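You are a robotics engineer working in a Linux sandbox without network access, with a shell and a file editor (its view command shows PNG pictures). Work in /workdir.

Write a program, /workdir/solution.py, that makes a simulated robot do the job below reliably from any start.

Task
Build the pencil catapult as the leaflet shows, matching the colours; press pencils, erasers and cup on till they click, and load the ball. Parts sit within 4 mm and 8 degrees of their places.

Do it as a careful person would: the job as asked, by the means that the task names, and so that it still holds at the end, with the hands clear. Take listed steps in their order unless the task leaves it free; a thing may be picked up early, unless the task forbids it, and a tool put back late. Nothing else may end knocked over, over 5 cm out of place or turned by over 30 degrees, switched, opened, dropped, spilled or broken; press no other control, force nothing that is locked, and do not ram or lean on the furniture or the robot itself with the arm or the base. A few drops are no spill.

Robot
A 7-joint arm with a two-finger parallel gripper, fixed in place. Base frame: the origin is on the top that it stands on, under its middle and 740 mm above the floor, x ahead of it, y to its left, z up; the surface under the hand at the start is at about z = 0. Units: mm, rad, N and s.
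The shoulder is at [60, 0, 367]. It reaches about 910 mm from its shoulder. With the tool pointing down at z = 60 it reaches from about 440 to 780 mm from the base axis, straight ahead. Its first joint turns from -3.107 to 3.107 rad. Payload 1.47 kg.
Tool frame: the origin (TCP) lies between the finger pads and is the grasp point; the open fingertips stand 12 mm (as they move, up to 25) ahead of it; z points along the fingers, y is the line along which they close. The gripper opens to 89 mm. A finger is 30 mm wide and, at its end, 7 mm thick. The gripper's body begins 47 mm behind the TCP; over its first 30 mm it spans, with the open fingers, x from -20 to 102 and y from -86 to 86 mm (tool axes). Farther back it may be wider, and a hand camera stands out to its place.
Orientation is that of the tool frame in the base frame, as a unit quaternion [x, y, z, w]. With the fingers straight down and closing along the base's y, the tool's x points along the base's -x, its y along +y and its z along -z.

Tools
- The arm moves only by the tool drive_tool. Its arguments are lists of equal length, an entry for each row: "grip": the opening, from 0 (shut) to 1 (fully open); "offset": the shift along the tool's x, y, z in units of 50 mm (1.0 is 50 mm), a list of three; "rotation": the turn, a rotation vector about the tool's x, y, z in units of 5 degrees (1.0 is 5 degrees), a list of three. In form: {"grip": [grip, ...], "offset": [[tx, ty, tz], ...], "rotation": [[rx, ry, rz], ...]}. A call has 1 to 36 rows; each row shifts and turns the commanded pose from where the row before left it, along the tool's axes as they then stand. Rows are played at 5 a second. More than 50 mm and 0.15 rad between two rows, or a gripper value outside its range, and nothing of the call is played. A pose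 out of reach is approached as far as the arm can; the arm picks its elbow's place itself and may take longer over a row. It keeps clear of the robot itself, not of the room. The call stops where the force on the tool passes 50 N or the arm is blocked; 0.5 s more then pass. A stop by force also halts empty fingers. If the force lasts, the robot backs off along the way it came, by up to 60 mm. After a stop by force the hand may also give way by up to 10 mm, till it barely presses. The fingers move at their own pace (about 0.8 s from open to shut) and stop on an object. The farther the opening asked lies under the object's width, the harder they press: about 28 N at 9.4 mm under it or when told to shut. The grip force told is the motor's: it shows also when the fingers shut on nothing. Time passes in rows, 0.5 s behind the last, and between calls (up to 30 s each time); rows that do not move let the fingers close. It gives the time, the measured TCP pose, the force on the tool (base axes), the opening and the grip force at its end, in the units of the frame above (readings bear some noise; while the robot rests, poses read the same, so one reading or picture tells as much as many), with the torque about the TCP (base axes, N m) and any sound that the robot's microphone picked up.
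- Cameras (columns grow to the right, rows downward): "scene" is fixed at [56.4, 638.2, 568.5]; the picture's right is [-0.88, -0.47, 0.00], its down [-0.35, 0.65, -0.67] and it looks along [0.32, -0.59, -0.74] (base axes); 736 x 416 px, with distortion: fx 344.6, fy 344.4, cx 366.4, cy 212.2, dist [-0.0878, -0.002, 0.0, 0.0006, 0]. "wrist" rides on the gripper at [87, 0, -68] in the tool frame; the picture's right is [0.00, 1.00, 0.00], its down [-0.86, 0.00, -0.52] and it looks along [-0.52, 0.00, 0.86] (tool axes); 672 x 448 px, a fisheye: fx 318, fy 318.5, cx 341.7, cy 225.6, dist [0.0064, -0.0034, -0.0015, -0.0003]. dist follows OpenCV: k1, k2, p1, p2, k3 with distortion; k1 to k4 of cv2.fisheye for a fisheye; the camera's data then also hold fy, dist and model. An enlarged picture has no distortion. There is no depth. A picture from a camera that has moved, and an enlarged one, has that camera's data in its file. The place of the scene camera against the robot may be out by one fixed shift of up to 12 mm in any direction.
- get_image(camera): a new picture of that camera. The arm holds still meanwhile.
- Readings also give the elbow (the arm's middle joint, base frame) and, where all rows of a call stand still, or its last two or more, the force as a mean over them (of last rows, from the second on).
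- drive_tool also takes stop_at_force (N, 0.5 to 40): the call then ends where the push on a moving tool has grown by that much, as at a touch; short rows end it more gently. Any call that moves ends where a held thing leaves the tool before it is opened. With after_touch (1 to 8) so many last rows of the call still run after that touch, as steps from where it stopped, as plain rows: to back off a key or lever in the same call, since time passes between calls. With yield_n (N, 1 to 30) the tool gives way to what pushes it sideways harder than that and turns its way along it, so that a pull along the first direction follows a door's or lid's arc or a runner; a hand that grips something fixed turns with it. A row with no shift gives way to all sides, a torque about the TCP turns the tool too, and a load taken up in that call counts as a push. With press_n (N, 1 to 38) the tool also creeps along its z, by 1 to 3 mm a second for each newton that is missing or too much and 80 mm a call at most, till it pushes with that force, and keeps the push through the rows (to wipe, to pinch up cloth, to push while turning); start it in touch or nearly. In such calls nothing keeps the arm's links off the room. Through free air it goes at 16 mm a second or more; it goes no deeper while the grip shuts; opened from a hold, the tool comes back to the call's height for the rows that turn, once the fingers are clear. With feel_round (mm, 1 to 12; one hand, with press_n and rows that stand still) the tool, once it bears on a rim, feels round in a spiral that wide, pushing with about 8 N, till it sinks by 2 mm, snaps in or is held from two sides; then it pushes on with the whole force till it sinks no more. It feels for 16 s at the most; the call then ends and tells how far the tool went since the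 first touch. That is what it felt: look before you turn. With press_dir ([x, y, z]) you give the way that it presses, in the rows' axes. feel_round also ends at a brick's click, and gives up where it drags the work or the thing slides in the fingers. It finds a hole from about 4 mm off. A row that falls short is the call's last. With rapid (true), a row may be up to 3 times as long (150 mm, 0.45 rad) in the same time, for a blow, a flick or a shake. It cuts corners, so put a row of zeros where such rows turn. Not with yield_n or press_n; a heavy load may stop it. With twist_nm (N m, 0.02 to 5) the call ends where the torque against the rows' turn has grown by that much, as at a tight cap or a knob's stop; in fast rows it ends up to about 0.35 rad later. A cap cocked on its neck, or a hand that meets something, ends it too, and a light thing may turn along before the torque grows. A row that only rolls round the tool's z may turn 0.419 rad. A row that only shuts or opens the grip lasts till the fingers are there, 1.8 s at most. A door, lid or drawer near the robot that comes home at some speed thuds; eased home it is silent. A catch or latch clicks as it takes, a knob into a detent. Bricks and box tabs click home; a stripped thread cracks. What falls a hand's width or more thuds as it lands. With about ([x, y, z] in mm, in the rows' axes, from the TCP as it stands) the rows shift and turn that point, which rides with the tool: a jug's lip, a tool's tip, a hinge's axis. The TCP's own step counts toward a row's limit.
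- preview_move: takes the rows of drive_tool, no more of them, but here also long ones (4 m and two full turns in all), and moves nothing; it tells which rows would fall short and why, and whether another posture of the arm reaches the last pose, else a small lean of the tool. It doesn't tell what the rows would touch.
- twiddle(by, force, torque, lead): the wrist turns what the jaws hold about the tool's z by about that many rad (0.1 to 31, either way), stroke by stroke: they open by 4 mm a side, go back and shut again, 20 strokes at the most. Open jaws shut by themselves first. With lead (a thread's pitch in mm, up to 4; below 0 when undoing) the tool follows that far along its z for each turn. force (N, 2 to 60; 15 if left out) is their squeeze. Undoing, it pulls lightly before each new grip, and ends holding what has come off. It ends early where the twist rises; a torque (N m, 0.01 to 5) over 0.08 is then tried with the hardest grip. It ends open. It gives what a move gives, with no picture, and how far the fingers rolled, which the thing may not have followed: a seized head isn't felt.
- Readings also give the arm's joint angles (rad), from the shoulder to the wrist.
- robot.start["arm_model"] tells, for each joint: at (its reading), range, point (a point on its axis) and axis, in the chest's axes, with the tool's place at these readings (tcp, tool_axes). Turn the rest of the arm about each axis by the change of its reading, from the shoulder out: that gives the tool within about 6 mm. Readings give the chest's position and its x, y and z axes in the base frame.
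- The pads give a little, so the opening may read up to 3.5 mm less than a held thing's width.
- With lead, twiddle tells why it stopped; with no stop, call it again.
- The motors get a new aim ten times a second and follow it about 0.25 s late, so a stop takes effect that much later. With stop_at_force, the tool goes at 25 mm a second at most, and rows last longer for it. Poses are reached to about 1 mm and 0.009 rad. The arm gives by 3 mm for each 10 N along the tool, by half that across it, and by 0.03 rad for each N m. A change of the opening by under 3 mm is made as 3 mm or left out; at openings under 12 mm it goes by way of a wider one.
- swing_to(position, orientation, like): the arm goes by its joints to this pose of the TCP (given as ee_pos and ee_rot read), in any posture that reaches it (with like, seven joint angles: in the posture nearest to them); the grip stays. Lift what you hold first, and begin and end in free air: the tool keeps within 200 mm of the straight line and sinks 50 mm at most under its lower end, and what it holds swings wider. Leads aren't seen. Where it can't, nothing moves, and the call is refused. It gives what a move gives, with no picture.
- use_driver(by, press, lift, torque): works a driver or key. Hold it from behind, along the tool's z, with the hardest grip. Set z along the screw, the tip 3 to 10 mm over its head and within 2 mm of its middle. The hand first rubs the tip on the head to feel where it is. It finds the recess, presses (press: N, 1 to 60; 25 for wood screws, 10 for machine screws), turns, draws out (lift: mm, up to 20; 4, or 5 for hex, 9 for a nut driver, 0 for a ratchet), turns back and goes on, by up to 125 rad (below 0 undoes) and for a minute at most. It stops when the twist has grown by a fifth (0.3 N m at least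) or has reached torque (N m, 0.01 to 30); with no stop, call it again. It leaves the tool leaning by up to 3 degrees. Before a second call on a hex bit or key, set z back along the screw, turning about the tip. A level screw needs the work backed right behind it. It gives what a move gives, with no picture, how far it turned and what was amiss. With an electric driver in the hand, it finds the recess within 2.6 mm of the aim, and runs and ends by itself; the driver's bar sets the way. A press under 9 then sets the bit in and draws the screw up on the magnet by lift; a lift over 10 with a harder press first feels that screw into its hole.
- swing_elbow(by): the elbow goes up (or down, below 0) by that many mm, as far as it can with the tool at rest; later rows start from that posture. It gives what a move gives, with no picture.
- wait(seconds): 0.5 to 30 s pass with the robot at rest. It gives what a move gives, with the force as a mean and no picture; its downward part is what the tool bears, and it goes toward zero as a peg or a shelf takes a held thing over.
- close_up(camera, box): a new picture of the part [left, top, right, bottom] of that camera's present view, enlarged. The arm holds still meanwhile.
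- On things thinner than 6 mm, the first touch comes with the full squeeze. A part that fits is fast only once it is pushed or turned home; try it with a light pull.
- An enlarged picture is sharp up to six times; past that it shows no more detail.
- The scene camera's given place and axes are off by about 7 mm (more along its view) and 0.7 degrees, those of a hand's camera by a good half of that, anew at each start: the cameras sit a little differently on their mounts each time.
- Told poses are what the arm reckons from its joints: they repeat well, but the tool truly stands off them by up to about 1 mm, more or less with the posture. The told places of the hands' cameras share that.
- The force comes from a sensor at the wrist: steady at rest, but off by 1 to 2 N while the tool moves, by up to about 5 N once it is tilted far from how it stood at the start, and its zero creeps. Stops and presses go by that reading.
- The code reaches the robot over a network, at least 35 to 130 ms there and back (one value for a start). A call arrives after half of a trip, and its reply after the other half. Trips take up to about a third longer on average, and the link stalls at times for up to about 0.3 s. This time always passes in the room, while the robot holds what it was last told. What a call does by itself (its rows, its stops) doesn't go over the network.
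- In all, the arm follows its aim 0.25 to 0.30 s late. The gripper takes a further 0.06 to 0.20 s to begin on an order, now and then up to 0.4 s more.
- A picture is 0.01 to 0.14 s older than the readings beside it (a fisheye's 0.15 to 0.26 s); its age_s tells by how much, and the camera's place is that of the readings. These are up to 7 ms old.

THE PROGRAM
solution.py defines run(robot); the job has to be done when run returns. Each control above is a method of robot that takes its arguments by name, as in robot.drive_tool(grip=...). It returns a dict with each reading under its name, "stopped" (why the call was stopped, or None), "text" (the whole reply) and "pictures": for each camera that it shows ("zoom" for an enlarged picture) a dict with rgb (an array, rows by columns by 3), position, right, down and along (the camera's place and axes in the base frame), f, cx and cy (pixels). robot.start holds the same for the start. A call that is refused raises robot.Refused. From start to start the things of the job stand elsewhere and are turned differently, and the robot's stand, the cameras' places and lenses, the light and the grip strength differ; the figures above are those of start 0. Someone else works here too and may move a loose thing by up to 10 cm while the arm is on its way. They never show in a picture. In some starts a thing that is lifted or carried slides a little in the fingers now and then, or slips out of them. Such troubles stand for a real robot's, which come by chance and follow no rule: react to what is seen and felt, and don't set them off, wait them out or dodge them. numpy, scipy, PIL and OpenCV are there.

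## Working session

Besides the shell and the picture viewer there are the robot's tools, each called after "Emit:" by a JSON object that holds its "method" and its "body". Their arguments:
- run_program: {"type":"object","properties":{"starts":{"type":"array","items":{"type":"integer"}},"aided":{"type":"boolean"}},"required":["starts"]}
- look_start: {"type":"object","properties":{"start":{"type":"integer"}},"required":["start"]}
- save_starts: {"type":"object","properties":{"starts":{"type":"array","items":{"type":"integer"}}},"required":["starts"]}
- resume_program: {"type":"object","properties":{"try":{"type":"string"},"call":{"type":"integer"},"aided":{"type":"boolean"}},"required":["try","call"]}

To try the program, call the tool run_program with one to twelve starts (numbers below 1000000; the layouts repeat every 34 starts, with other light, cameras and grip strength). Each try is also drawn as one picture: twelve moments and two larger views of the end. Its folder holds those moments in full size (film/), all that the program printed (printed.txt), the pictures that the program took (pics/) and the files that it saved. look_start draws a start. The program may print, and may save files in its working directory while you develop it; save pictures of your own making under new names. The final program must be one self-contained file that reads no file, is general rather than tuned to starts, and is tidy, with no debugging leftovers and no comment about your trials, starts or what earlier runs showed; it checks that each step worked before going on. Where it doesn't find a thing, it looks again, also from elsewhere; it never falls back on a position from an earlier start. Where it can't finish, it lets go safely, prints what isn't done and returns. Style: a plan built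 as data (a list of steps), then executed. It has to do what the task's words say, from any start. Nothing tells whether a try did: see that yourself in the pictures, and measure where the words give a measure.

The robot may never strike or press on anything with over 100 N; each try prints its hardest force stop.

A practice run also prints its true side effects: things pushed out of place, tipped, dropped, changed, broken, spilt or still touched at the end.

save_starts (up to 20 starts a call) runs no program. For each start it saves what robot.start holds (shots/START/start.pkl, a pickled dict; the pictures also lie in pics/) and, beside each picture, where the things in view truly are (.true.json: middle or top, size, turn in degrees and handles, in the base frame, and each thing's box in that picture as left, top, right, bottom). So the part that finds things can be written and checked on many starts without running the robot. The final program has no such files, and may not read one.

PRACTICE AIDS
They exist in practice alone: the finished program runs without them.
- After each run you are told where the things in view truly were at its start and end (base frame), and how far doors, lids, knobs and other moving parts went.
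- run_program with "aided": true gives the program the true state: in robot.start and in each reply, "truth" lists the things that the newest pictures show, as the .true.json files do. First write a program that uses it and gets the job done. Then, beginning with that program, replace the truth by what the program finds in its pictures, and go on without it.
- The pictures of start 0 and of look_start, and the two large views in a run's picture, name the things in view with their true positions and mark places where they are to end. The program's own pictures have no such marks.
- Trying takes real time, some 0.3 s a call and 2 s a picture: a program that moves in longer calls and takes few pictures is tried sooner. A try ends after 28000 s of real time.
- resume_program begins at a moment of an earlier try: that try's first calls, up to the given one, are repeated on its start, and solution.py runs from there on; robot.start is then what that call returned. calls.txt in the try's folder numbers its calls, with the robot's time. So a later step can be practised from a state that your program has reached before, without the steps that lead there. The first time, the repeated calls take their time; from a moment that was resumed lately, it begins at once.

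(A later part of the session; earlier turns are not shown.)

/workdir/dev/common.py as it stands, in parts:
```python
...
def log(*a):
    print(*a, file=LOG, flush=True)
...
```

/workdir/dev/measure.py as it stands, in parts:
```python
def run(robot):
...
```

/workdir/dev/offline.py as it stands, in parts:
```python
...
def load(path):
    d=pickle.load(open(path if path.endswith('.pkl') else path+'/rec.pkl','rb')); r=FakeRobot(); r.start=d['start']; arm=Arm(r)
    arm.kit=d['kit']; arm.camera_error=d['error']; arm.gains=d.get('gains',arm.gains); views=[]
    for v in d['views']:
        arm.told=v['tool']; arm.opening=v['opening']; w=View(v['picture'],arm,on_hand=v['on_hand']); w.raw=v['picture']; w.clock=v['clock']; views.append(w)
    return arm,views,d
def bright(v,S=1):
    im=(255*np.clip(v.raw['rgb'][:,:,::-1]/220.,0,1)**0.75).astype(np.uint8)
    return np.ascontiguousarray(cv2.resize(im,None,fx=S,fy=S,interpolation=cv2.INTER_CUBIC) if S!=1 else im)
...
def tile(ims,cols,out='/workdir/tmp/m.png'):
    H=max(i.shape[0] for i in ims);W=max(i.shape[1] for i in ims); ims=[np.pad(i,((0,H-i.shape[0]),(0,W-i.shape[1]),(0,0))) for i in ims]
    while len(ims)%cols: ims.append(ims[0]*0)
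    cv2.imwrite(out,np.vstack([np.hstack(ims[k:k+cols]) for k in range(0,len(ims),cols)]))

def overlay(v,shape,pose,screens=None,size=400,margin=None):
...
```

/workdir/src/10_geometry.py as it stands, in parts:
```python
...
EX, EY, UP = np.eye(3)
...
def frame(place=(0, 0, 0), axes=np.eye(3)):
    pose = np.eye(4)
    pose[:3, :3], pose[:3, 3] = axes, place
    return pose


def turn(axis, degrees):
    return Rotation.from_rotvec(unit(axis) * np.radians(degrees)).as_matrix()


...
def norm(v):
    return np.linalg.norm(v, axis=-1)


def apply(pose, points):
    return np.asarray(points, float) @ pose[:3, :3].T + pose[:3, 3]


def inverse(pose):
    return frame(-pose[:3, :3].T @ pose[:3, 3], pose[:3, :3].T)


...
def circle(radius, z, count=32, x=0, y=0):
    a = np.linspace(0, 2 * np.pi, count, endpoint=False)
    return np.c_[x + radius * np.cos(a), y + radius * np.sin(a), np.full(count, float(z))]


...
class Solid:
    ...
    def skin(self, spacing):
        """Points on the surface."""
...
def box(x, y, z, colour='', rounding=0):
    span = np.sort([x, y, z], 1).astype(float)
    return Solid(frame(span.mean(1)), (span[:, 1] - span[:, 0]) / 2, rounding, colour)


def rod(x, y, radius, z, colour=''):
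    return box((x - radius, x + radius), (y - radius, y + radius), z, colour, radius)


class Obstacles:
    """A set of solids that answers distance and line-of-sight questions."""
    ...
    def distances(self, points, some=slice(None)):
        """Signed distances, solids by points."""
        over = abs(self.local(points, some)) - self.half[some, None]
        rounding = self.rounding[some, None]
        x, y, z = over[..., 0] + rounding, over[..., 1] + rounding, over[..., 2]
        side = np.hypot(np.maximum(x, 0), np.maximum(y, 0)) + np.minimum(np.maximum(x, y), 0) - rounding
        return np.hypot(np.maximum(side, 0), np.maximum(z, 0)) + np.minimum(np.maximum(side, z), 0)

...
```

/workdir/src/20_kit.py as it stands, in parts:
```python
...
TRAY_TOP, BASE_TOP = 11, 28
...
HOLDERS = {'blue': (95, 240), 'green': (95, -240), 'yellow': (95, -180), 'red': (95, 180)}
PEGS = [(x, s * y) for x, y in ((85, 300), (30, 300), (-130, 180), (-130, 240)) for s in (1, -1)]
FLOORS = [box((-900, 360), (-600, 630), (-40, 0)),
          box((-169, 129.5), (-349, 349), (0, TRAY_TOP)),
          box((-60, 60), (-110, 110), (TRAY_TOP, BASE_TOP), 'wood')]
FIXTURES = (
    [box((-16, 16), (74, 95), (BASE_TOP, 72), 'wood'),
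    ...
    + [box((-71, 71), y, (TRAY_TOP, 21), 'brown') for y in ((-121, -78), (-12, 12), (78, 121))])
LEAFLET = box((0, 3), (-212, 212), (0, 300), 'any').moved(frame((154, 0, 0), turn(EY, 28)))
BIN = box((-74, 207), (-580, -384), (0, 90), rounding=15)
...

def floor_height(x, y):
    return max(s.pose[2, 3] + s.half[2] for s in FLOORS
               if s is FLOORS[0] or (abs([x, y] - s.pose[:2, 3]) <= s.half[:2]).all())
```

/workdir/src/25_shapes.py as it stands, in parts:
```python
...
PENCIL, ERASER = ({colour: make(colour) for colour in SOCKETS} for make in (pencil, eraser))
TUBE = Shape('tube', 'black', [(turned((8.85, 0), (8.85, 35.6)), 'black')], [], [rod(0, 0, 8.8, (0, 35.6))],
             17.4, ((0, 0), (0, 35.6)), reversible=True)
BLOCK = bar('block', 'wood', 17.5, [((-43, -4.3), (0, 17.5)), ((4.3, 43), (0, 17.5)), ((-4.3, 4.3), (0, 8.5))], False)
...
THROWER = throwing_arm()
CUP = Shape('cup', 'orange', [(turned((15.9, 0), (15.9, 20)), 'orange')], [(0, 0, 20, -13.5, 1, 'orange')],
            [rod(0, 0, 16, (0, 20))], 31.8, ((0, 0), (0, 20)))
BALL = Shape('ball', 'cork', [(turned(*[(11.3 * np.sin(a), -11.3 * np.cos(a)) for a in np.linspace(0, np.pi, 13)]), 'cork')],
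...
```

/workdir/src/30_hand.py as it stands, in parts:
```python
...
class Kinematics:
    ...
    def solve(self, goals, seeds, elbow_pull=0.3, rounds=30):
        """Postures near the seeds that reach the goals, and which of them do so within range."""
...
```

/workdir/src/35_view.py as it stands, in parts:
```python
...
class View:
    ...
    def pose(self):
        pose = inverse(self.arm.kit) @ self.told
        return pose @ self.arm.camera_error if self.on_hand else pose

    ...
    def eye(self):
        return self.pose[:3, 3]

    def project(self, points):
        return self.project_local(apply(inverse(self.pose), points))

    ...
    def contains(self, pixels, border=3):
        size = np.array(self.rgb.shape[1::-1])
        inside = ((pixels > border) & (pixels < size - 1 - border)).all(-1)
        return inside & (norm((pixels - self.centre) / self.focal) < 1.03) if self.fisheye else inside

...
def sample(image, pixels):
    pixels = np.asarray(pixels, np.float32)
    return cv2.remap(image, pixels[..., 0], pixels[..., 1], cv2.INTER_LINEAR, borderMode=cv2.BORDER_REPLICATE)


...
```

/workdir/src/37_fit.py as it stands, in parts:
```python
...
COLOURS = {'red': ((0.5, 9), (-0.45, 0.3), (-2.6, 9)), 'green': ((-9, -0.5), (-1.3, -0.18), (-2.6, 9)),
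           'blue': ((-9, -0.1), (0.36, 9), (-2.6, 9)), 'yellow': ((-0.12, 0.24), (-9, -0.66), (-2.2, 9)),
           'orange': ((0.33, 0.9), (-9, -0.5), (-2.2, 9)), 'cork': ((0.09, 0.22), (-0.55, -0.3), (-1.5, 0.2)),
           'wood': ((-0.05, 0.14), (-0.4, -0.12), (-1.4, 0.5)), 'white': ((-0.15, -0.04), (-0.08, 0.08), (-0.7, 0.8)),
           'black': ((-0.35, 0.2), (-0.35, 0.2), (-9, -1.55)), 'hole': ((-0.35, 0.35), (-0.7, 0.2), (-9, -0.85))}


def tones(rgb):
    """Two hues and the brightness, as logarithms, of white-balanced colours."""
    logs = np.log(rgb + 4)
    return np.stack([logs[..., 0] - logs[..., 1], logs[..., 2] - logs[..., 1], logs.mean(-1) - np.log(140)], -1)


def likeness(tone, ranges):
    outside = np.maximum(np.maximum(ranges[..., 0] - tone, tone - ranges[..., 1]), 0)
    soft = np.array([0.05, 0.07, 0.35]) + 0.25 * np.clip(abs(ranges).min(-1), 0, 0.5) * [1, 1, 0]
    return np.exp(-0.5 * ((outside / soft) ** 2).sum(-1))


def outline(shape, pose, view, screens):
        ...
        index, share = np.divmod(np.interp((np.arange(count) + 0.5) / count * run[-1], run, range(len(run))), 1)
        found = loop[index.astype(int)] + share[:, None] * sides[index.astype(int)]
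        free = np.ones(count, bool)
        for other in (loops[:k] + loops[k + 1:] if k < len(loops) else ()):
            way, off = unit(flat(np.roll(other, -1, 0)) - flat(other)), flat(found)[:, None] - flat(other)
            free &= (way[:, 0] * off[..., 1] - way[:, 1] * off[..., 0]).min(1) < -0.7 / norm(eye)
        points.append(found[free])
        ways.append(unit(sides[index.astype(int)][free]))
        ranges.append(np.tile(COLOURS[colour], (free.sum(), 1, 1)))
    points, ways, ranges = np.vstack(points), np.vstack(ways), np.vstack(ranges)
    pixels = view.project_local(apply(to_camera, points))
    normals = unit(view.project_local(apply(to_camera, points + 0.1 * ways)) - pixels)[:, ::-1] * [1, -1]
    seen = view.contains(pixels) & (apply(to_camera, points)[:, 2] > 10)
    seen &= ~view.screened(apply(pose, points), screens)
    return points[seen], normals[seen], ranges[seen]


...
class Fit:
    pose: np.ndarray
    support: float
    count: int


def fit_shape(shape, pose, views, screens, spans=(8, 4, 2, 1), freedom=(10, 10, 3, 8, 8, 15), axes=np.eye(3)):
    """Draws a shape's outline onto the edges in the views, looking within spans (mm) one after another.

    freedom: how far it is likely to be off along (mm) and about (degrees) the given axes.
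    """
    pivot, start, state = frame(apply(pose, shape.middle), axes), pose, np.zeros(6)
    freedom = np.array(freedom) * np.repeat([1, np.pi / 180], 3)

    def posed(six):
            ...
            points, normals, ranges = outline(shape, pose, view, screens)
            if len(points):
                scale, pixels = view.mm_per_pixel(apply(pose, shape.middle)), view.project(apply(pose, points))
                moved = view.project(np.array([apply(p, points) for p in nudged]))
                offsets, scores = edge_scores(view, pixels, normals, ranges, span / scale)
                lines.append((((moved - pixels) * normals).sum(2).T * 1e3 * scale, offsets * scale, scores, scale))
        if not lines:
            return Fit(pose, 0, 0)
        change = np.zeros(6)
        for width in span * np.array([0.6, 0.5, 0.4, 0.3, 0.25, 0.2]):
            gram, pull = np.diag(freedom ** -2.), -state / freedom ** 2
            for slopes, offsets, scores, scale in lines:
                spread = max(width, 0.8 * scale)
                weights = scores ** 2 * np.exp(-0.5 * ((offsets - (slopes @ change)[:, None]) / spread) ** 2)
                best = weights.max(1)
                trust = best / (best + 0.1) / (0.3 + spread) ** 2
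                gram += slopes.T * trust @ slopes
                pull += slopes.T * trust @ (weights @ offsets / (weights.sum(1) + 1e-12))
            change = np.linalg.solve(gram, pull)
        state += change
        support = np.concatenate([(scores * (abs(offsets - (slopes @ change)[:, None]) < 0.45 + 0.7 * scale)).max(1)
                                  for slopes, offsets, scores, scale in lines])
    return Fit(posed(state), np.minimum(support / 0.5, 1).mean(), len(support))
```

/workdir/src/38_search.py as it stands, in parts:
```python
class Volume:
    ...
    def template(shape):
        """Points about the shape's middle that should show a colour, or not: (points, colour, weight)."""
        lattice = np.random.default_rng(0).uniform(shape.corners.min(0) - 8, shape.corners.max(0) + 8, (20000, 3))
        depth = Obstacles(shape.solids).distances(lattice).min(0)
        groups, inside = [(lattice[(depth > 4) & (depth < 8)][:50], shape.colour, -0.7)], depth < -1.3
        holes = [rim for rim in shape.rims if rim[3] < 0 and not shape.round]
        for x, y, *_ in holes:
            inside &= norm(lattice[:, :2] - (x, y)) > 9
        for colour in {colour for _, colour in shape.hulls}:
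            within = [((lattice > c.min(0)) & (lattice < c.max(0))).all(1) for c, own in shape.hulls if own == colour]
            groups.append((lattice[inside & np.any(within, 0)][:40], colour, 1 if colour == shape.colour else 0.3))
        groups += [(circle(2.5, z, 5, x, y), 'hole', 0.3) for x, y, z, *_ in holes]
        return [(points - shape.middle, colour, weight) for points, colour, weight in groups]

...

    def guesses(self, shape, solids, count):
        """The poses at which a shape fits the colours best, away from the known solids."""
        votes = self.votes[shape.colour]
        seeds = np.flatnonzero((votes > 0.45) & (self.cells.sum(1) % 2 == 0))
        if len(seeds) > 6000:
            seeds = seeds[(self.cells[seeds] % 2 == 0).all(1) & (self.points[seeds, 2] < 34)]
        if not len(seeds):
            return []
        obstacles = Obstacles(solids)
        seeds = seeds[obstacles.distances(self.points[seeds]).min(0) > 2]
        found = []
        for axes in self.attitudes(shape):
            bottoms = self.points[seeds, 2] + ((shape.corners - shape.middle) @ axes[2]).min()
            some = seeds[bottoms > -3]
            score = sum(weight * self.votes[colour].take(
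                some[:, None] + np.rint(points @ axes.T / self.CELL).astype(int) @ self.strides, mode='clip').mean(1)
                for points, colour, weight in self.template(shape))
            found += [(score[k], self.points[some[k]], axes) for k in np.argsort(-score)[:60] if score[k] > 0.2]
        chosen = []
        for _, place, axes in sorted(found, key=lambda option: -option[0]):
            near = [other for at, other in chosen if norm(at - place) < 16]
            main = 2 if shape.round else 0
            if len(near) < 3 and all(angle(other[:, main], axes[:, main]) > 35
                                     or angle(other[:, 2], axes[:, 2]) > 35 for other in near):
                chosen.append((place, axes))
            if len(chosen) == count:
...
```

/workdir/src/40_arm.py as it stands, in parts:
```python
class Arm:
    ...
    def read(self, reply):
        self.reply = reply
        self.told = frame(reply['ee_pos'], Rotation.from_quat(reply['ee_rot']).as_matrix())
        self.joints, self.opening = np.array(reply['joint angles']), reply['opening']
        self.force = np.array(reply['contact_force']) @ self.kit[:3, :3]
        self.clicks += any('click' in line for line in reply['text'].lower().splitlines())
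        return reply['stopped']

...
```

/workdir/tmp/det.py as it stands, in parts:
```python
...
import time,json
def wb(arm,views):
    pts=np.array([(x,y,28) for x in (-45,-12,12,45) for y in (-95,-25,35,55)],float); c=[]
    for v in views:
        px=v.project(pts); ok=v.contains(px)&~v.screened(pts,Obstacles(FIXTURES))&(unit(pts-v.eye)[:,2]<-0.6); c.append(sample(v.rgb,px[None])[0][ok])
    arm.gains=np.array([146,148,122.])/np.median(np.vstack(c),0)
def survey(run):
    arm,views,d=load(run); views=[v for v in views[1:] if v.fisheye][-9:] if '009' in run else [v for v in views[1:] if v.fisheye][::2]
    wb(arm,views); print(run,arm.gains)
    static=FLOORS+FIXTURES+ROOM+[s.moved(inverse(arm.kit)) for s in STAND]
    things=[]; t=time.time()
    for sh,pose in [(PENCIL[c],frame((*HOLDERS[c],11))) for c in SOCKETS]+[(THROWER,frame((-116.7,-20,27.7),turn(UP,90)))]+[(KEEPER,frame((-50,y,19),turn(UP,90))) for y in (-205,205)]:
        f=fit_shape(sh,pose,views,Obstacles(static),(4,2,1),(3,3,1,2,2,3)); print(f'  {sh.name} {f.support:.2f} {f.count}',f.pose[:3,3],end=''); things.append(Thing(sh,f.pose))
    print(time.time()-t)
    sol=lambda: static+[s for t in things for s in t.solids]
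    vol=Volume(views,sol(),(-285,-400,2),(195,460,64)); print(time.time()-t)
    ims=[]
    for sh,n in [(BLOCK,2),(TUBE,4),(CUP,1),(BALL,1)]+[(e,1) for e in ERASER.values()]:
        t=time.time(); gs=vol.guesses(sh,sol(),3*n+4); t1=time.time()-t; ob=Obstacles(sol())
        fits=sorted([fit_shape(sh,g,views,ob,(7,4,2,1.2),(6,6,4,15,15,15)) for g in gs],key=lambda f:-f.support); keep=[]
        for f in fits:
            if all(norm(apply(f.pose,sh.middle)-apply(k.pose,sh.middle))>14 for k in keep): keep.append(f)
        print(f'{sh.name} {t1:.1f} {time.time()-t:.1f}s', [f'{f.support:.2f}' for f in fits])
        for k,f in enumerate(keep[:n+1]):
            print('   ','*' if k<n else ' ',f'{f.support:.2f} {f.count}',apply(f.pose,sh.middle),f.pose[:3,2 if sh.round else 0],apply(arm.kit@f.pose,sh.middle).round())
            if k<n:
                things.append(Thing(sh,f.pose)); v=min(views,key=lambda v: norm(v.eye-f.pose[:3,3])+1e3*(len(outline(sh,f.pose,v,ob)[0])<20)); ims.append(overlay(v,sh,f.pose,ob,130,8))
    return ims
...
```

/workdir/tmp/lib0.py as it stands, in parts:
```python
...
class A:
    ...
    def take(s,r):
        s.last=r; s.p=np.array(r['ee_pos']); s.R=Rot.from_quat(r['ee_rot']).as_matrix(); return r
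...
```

View /workdir/tmp/m.png

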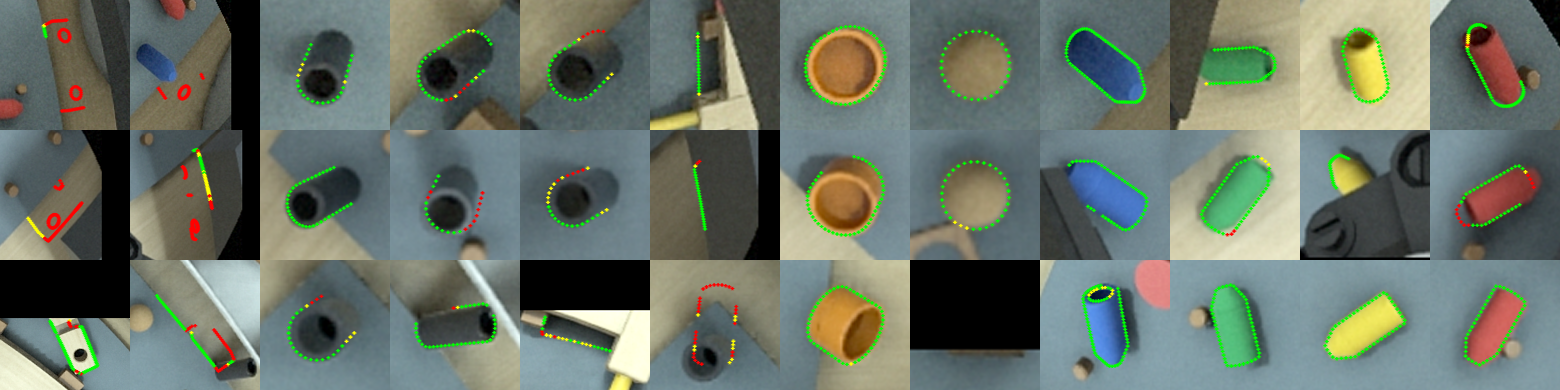

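```bash
cd /workdir && python3 - <<'EOF'
s=open('/workdir/src/37_fit.py').read()
s=s.replace("def fit_shape(shape, pose, views, screens, spans=(8, 4, 2, 1), freedom=(10, 10, 3, 8, 8, 15), axes=np.eye(3)):",
"def fit_shape(shape, pose, views, screens, spans, freedom, axes=np.eye(3), resting=False):")
s=s.replace("""        change = np.zeros(6)
""","""        change = np.zeros(6)
        if resting:
            gaps = GROUND.distances(apply(pose, shape.skin)).min(0)
            low = shape.skin[gaps < gaps.min() + 4]
            gaps, *lifted = (GROUND.distances(apply(p, low)).min(0) for p in [pose] + nudged)
            lifts = (np.array(lifted) - gaps).T * 1e3
""")
s=s.replace("""            change = np.linalg.solve(gram, pull)
""","""            if resting:
                now = gaps + lifts @ change
                touching = now <= max(0, now.min())
                trust = touching * 30 / np.sqrt(touching.sum()) / (1 + max(0, now.min() / width) ** 4) / (0.3 + width) ** 2
                gram += lifts.T * trust @ lifts
                pull -= lifts.T * trust @ gaps
            change = np.linalg.solve(gram, pull)
""")
s=s.replace("""'black': ((-0.35, 0.2), (-0.35, 0.2), (-9, -1.55)),""","""'black': ((-0.35, 0.2), (-0.35, 0.2), (-9, -1.55)), 'sooty': ((-0.3, 0.2), (-0.35, 0.2), (-9, -1.1)),
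          """)
s=s.replace("def tones(","GROUND = Obstacles(FLOORS + RESTS)\n\n\ndef tones(")
s=s.replace("""    count: int
""","""    count: int

    @property
    def evidence(self):
        return (self.support - 0.5) * np.sqrt(self.count)
""")
s=s.replace("ranges.append(np.tile(COLOURS[colour],","ranges.append(np.tile(COLOURS['sooty' if colour == 'black' and k < len(loops) else colour],")
open('/workdir/src/37_fit.py','w').write(s)
s=open('/workdir/src/20_kit.py').read()
old=s[s.index("FIXTURES = ("):s.index("LEAFLET =")]
new='''RESTS = ([box((-65, -35), (s * y - 5, s * y + 5), (TRAY_TOP, 19)) for y in (191, 219) for s in (1, -1)]
         + [box((-132, -102), (y - 5, y + 5), (TRAY_TOP, 23.3)) for y in (-64.5, 64.5)]
         + [box((-71, 71), y, (TRAY_TOP, 21)) for y in ((-121, -78), (-12, 12), (78, 121))])
FIXTURES = (RESTS + [box((-16, 16), (74, 95), (BASE_TOP, 72)), box((-79, -51), (-313, -285), (TRAY_TOP, 15))]
            + [box((x - 13, x + 13), (y - 13, y + 13), (TRAY_TOP, 30.5)) for x, y in HOLDERS.values()]
            + [rod(x, y, 5, (TRAY_TOP, 23)) for x, y in PEGS])
'''
s=s.replace(old,new); open('/workdir/src/20_kit.py','w').write(s)
s=open('/workdir/src/25_shapes.py').read()
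s=s.replace("""'black')], [], [rod(0, 0, 8.8, (0, 35.6))],
             17.4,""","""'black')],
             [(0, 0, 0.5, 6.1, -1, 'black'), (0, 0, 35.1, 6.1, 1, 'black')], [rod(0, 0, 8.8, (0, 35.6))], 17.4,""")
s=s.replace("[(0, 0, 20, -13.5, 1, 'orange')],\n","\n            [(0, 0, 20, -13.5, 1, 'orange'), (0, 0, 0, -3.4, -1, 'orange')],\n")
open('/workdir/src/25_shapes.py','w').write(s)
s=open('/workdir/src/38_search.py').read()
s=s.replace("""        groups += [(circle(2.5, z, 5, x, y), 'hole', 0.3) for x, y, z, *_ in holes]
""","""        for x, y, z, *_ in holes:
            groups += [(circle(2.5, z, 5, x, y), 'hole', 0.3), (circle(9, z, 8, x, y), 'hole', -0.3)]
""")
s=s.replace("seeds = seeds[(self.cells[seeds] % 2 == 0).all(1) & (self.points[seeds, 2] < 34)]","seeds = seeds[(self.cells[seeds, 0] % 2 == 0) & (self.points[seeds, 2] < 42)]")
s=s.replace("""            some = seeds[bottoms > -3]
            score = sum(weight * self.votes[colour].take(
                some[:, None] + np.rint(points @ axes.T / self.CELL).astype(int) @ self.strides, mode='clip').mean(1)
                for points, colour, weight in self.template(shape))
""","""            some = seeds[(bottoms > -3) & (bottoms - floors > -3 - 20 * (0.1 < abs(axes[2, 2]) < 0.9)) & (bottoms - floors < rise)]
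            score = self.match(shape, some, axes)
""")
s=s.replace("""        found = []
        for axes in self.attitudes""","""        floors = floor_height(self.points[seeds])
        rise = np.where(obstacles.distances(self.points[seeds]).min(0) < self.points[seeds, 2] - floors - 1, 99, 4)
        found = []
        for axes in self.attitudes""")
s=s.replace("""    def guesses(""","""    def match(self, shape, cells, axes):
        return sum(weight * self.votes[colour].take(
            cells[:, None] + np.rint(points @ axes.T / self.CELL).astype(int) @ self.strides, mode='clip').mean(1)
            for points, colour, weight in self.template(shape))

    def score(self, shape, pose):
        cell = np.rint((apply(pose, shape.middle) - self.low) / self.CELL).astype(int) @ self.strides
        return self.match(shape, np.array([cell]), pose[:3, :3])[0]

    def guesses(""")
open('/workdir/src/38_search.py','w').write(s)
s=open('/workdir/src/20_kit.py').read()
old=s[s.index("def floor_height"):]
s=s.replace(old,'''def floor_height(points):
    return np.max([(s.pose[2, 3] + s.half[2]) * (abs(points[..., :2] - s.pose[:2, 3]) <= s.half[:2]).all(-1)
                   for s in FLOORS], 0)


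''')
open('/workdir/src/20_kit.py','w').write(s)
s=open('/workdir/tmp/det.py').read()
s=s.replace("(4,2,1),(3,3,1,2,2,3))","(4,2,1),(3,3,1,2,2,3),resting=True)").replace("(6,6,4,15,15,15)) for g in gs],key=lambda f:-f.support)","(6,6,4,15,15,15),resting=True) for g in gs],key=lambda f:-f.support-0.5*vol.score(sh,f.pose))")
s=s.replace("; keep=[]","; keep=[]\n        fits=[f for f in fits if (ob.distances(apply(f.pose,sh.skin)).min(0)<-2).mean()<0.12]")
s=s.replace("f'{f.support:.2f} {f.count}',apply(f.pose,sh.middle),f.pose[:3,2 if sh.round else 0],apply(arm.kit@f.pose,sh.middle).round())","f'{f.support:.2f} {vol.score(sh,f.pose):.2f} {f.count}',apply(f.pose,sh.middle).round(),f.pose[:3,2 if sh.round else 0].round(1),'err',min([norm(apply(arm.kit@f.pose,sh.middle)-c).round(1) for n_,c in truth if sh.name.split()[-1] in n_],default=None))")
s=s.replace("    wb(arm,views)","    truth=[(t['name'],np.array(t['centre'])) for f in glob.glob(f\"/workdir/shots/{run.split('start')[-1]}/pics/*.true.json\") for t in json.load(open(f))['things']]\n    print({(n[:10],*apply(inverse(arm.kit),c).round()) for n,c in truth if 'tube' in n or 'block' in n}.__repr__().replace('np.float64',''))\n    wb(arm,views)")
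s=s.replace("; print(f'  {sh.name} {f.support:.2f} {f.count}',f.pose[:3,3],end='')","; print(f' {f.support:.2f}',end='')").replace("        print(f'{sh.name} {t1:.1f} {time.time()-t:.1f}s', [f'{f.support:.2f}' for f in fits])\n","").replace("print('   ','*' if k<n else ' ',","if k<n or f.support>0.5: print(f'{sh.name:13s} {time.time()-t:.1f}s','*' if k<n else ' ',")
open('/workdir/tmp/det.py','w').write(s)
EOF
python3 tmp/det.py 009_start6 009_start12 009_start15
```

```text
{('black spac', (-73.0), (376.0), (7.0)), ('black spac', (124.0), (-304.0), (28.0)), ('black spac', (125.0), (-260.0), (28.0)), ('notched be', (25.0), (-205.0), (19.0)), ('black spac', (-8.0), (291.0), (28.0)), ('notched be', (108.0), (-50.0), (19.0))}
/workdir/runs/009_start6 [0.85 0.89 0.94]
 0.70 0.73 0.97 0.94 0.95 0.97 0.960.3469972610473633
2.748512029647827
block         2.0s * 0.97 1.56 896 [  25. -205.   20.] [-0.  1.  0.] err 0.8
block         2.0s * 0.71 1.23 1294 [107. -50.  20.] [0.2 1.  0. ] err 1.3
tube          0.8s * 0.93 0.64 474 [ -8. 290.  29.] [-0. -0.  1.] err 0.6
tube          0.8s * 0.85 0.65 249 [ 125. -260.   29.] [-0. -0.  1.] err 0.8
tube          0.8s * 0.83 0.65 322 [ 124. -304.   29.] [-0. -0.  1.] err 0.9
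tube          0.9s * 0.49 0.47 257 [ 123. -267.   43.] [-0.1 -0.7  0.7] err 16.5
cup           0.5s * 0.88 0.86 506 [ 27. 221.  21.] [ 0. -0. -1.] err None
ball          0.2s * 0.99 0.79 200 [  -6. -315.   22.] [ 0. -0.  1.] err 1.1
blue eraser   0.4s * 1.00 0.67 421 [-130. -180.   29.] [ 0. -0.  1.] err 51.8
green eraser  0.4s * 0.90 0.85 481 [-222.  191.    8.] [ 0.2  1.  -0. ] err 1.3
green eraser  0.4s   0.51 0.62 472 [-216.  179.   13.] [-0.9  0.1 -0.4] err 15.0
yellow eraser 0.4s * 0.89 0.75 336 [-223.  265.    8.] [-0.8  0.5 -0. ] err 1.7
red eraser    0.4s * 0.92 0.86 497 [-107. -224.   19.] [-1.   0.1 -0. ] err 1.5
red eraser    0.4s   0.52 0.38 218 [-119.  -85.   32.] [0.7 0.2 0.7] err 141.1
{('black spac', (62.0), (267.0), (29.0)), ('black spac', (56.0), (-301.0), (29.0)), ('black spac', (90.0), (336.0), (29.0)), ('notched be', (25.0), (206.0), (20.0)), ('notched be', (25.0), (-204.0), (20.0)), ('black spac', (149.0), (-223.0), (8.0))}
/workdir/runs/009_start12 [0.86 0.88 0.89]
 0.82 0.87 0.99 0.97 0.96 0.97 0.900.3463022708892822
2.787137269973755
block         2.0s * 0.95 1.39 908 [  25. -205.   20.] [-0.  1. -0.] err 1.1
block         2.0s * 0.88 1.42 1121 [ 25. 205.  20.] [-0.  1.  0.] err 1.7
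block         2.0s   0.51 0.96 831 [  24. -188.   23.] [ 0.  1. -0.] err 16.6
tube          0.8s * 0.90 0.60 376 [ 90. 334.  29.] [-0.  0.  1.] err 2.1
tube          0.9s * 0.85 0.64 461 [ 62. 265.  29.] [-0. -0.  1.] err 1.9
tube          0.9s * 0.84 0.59 360 [  55. -302.   29.] [-0.  0.  1.] err 1.0
tube          0.9s * 0.34 0.48 169 [-197. -225.   40.] [-0.5  0.7  0.5] err 263.8
cup           0.5s * 0.82 0.87 492 [-16. 329.  21.] [ 0. -0. -1.] err None
ball          0.3s * 0.97 0.84 298 [ -37. -322.   23.] [ 0.  -0.1  1. ] err 1.1
blue eraser   0.4s * 1.00 0.88 366 [-112. -120.   19.] [0.8 0.6 0. ] err 150.7
green eraser  0.4s * 0.91 0.86 332 [-192.  143.    8.] [-0.2  1.  -0. ] err 1.7
yellow eraser 0.4s * 1.00 0.85 339 [-95. 219.  19.] [ 0.8  0.6 -0. ] err 2.0
red eraser    0.4s * 0.93 0.78 319 [-125. -266.   19.] [0.5 0.8 0. ] err 5.2
red eraser    0.4s   0.58 0.55 299 [-120. -254.   27.] [0.4 0.8 0.4] err 19.5
{('black spac', (160.0), (267.0), (5.0)), ('black spac', (111.0), (-334.0), (26.0)), ('notched be', (106.0), (38.0), (17.0)), ('notched be', (26.0), (203.0), (17.0)), ('black spac', (-58.0), (-366.0), (19.0)), ('black spac', (116.0), (372.0), (5.0))}
/workdir/runs/009_start15 [0.77 0.77 0.77]
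 0.75 0.81 0.96 0.92 0.95 0.94 0.960.364422082901001
2.8450851440429688
block         2.2s * 0.88 1.47 1087 [ 25. 204.  20.] [-0.  1.  0.] err 3.1
block         2.2s * 0.85 1.36 1132 [104.  40.  20.] [0.4 0.9 0. ] err 3.4
tube          0.8s * 0.84 0.62 339 [ 111. -333.   29.] [ 0. -0.  1.] err 3.3
tube          0.8s * 0.70 0.42 248 [ -57. -366.   19.] [-0.  -0.8  0.6] err 0.8
tube          0.9s * 0.33 0.15 426 [-107.   -1.   26.] [ 0.9 -0.1  0.4] err 368.3
tube          0.9s * 0.27 0.25 372 [140. 268.  19.] [-0.6  0.1  0.8] err 24.2
cup           0.5s * 0.94 0.80 289 [-24. 359.  17.] [-0.  -0.6 -0.8] err None
ball          0.2s * 0.96 0.84 200 [  36. -328.   22.] [-0. -0.  1.] err 3.3
ball          0.2s   0.56 0.24 174 [179. -74.  43.] [-0. -0.  1.] err 293.7
blue eraser   0.4s * 0.96 0.83 397 [-128. -140.   19.] [ 0.6 -0.8  0. ] err 108.5
blue eraser   0.4s   0.56 0.63 291 [-126. -127.   30.] [0.6 0.2 0.8] err 122.1
green eraser  0.4s * 0.95 0.85 426 [-126.  198.   19.] [-1.  -0.1  0. ] err 3.5
green eraser  0.4s   0.58 0.53 323 [-113.  189.   29.] [ 0.1 -0.7  0.7] err 19.3
yellow eraser 0.4s * 1.00 0.84 222 [-109.  299.   19.] [ 0.6 -0.8  0. ] err 3.5
red eraser    0.4s * 1.00 0.85 264 [-117. -247.   19.] [ 0.4  0.9 -0. ] err 3.6
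red eraser    0.4s   0.60 0.54 251 [-112. -240.   31.] [0.2 0.1 1. ] err 17.9
```

```bash
cd /workdir && cat > tmp/t.py <<'EOF'
__name__='x'
exec(open('/workdir/tmp/det.py').read())
ims=[]
for run,ps in (('009_start6',[(-73,376,8)]),('009_start12',[(149,-223,8)]),('009_start15',[(160,267,8),(116,372,8)])):
    arm,views,d=load('/workdir/runs/'+run); views=views[-9:]; wb(arm,views)
    for p in ps:
        p=np.array(p,float); row=[]; out=[]
        for v in sorted(views,key=lambda v:norm(v.eye-p)):
            u=v.project(p)
            if v.contains(u) and len(row)<6:
                row.append(cv2.resize(cv2.getRectSubPix(bright(v),(70,70),tuple(u)),(200,200),interpolation=cv2.INTER_CUBIC)); out.append((int(norm(v.eye-p)),tones(sample(v.rgb,u[None,None])*arm.gains)[0,0].round(2)))
        print(out); ims+=row+[row[0]*0]*(6-len(row))
tile(ims,6)
EOF
python3 tmp/t.py
```

```text
[(352, array([-0.12,  0.05, -1.24])), (356, array([-0.09,  0.04, -1.17])), (434, array([-0.11,  0.03, -1.16])), (529, array([-0.11, -0.03, -1.09])), (568, array([-0.08, -0.04, -1.15])), (821, array([-0.08,  0.04, -2.12]))]
[(307, array([-0.14,  0.07, -1.09])), (358, array([-0.12,  0.03, -1.29])), (373, array([-0.09, -0.  , -1.5 ])), (378, array([-0.06, -0.02, -1.69])), (378, array([-0.13,  0.01, -1.31])), (612, array([-0.12,  0.  , -1.41]))]
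[(376, array([-0.09,  0.02, -1.47])), (418, array([-0.12, -0.  , -1.28])), (444, array([-0.12,  0.02, -1.44])), (445, array([-0.08, -0.11, -1.58])), (445, array([-0.12, -0.03, -1.11])), (707, array([-0.12, -0.01, -1.29]))]
[(375, array([-0.1 ,  0.03, -1.22])), (419, array([-0.1 ,  0.03, -1.42])), (480, array([-0.11,  0.04, -1.17])), (506, array([-0.12,  0.  , -1.37])), (802, array([-0.09, -0.03, -1.21]))]
```

View /workdir/tmp/m.png

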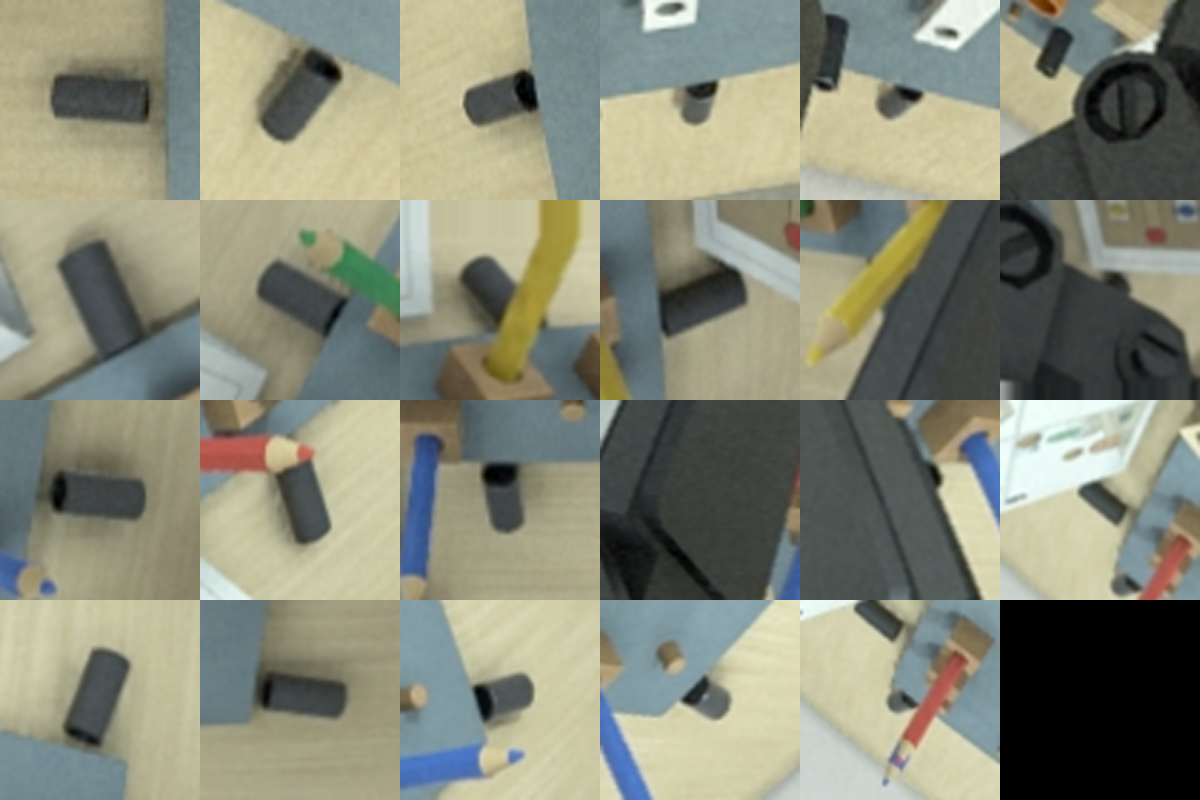

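```bash
cd /workdir && python3 - <<'EOF'
s=open('/workdir/src/37_fit.py').read()
old=s[s.index("           'black': "):s.index("GROUND =")]
s=s.replace(old,"""           'black': ((-0.16, 0), (-0.1, 0.1), (-9, -1.05)), 'bore': ((-0.3, 0.3), (-0.4, 0.2), (-9, -1.8)),
           'hole': ((-0.35, 0.35), (-0.7, 0.2), (-9, -0.85))}
""")
s=s.replace("COLOURS['sooty' if colour == 'black' and k < len(loops) else colour]","COLOURS[colour]")
old=s[s.index("def tones("):s.index("def likeness(")]
s=s.replace(old,'''def tones(rgb):
    """Two hues and the brightness, as logarithms, of white-balanced colours. In the dark, hues fade to grey."""
    logs = np.log(rgb + 4)
    level = logs.mean(-1, keepdims=True) - np.log(140)
    hues, slack = logs[..., ::2] - logs[..., 1:2], 0.4 * np.clip(-1.35 - level, 0, 0.7)
    return np.concatenate([hues - np.clip(hues - (-0.09, 0), -slack, slack), level], -1)


''')
open('/workdir/src/37_fit.py','w').write(s)
s=open('/workdir/src/25_shapes.py').read()
s=s.replace("[(0, 0, 0.5, 6.1, -1, 'black'), (0, 0, 35.1, 6.1, 1, 'black')]","[(0, 0, 0.5, 6.1, -1, 'bore'), (0, 0, 35.1, 6.1, 1, 'bore')]")
open('/workdir/src/25_shapes.py','w').write(s)
EOF
python3 tmp/det.py 009_start6 009_start12 009_start15 | grep -e tube -e cup -e block
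cat > tmp/t2.py <<'EOF'
__name__='x'
exec(open('/workdir/tmp/det.py').read())
ims=[]
arm,views,d=load('/workdir/runs/009_start6'); views=views[-9:]; wb(arm,views)
for pose in (frame((27,221,11)),frame((27,221,31),turn(EY,180))):
    f=fit_shape(CUP,pose,views,None,(4,2,1.2),(6,6,4,15,15,15),resting=True); print(f.support,f.count,f.pose[:3,2:].T)
    for v in sorted(views,key=lambda v:norm(v.eye-pose[:3,3]))[:5]: ims.append(overlay(v,CUP,f.pose,None,240,5))
tile(ims,5)
EOF
python3 tmp/t2.py
```

```text
block         2.2s * 0.96 1.58 895 [  25. -205.   20.] [-0.  1.  0.] err 0.8
block         2.3s * 0.77 1.25 1296 [107. -50.  20.] [0.2 1.  0. ] err 1.1
tube          0.9s * 0.95 0.82 313 [-72. 374.   9.] [-0. -1.  0.] err 1.9
tube          0.9s * 0.94 0.67 472 [ -8. 290.  29.] [-0. -0.  1.] err 0.5
tube          0.9s * 0.89 0.67 248 [ 124. -260.   29.] [-0. -0.  1.] err 0.8
tube          0.9s * 0.87 0.72 318 [ 124. -304.   29.] [-0. -0.  1.] err 0.8
tube          0.9s   0.51 0.65 218 [ 123. -263.   46.] [-0.  -0.4  0.9] err 18.0
cup           0.5s * 0.88 0.86 506 [ 27. 221.  21.] [ 0. -0. -1.] err None
block         2.1s * 0.95 1.37 908 [  25. -205.   20.] [-0.  1. -0.] err 1.1
block         2.1s * 0.88 1.42 1121 [ 25. 205.  20.] [-0.  1.  0.] err 1.7
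block         2.2s   0.52 0.96 832 [  24. -187.   23.] [ 0.  1. -0.] err 16.8
tube          0.8s * 0.98 0.81 202 [ 148. -224.    9.] [-1.  0.  0.] err 2.2
tube          0.8s * 0.95 0.80 378 [ 91. 334.  29.] [-0. -0.  1.] err 1.8
tube          0.9s * 0.89 0.79 462 [ 62. 266.  29.] [-0. -0.  1.] err 1.8
tube          0.9s * 0.85 0.63 359 [  55. -302.   29.] [-0.  0.  1.] err 1.0
cup           0.5s * 0.82 0.86 492 [-16. 329.  21.] [ 0. -0. -1.] err None
block         2.1s * 0.88 1.47 1087 [ 25. 204.  20.] [-0.  1.  0.] err 3.2
block         2.1s * 0.83 1.37 1132 [104.  40.  20.] [0.4 0.9 0. ] err 3.4
tube          0.9s * 0.92 0.78 340 [ 111. -333.   29.] [-0. -0.  1.] err 3.1
tube          0.9s * 0.90 0.75 392 [114. 372.   9.] [ 0.2  1.  -0. ] err 4.3
tube          0.9s * 0.90 0.75 293 [158. 268.   9.] [-1.  -0.1  0. ] err 4.3
tube          1.0s * 0.71 0.71 252 [ -57. -366.   19.] [-0.  -0.8  0.6] err 0.7
cup           0.5s * 0.94 0.80 292 [-24. 359.  17.] [-0.  -0.6 -0.8] err None
0.8287687842487712 712 [[ -0.     0.     1.  ]
 [ 26.92 220.92  10.99]]
0.8726126720236769 506 [[  0.    -0.    -1.  ]
 [ 26.96 220.99  30.99]]
```

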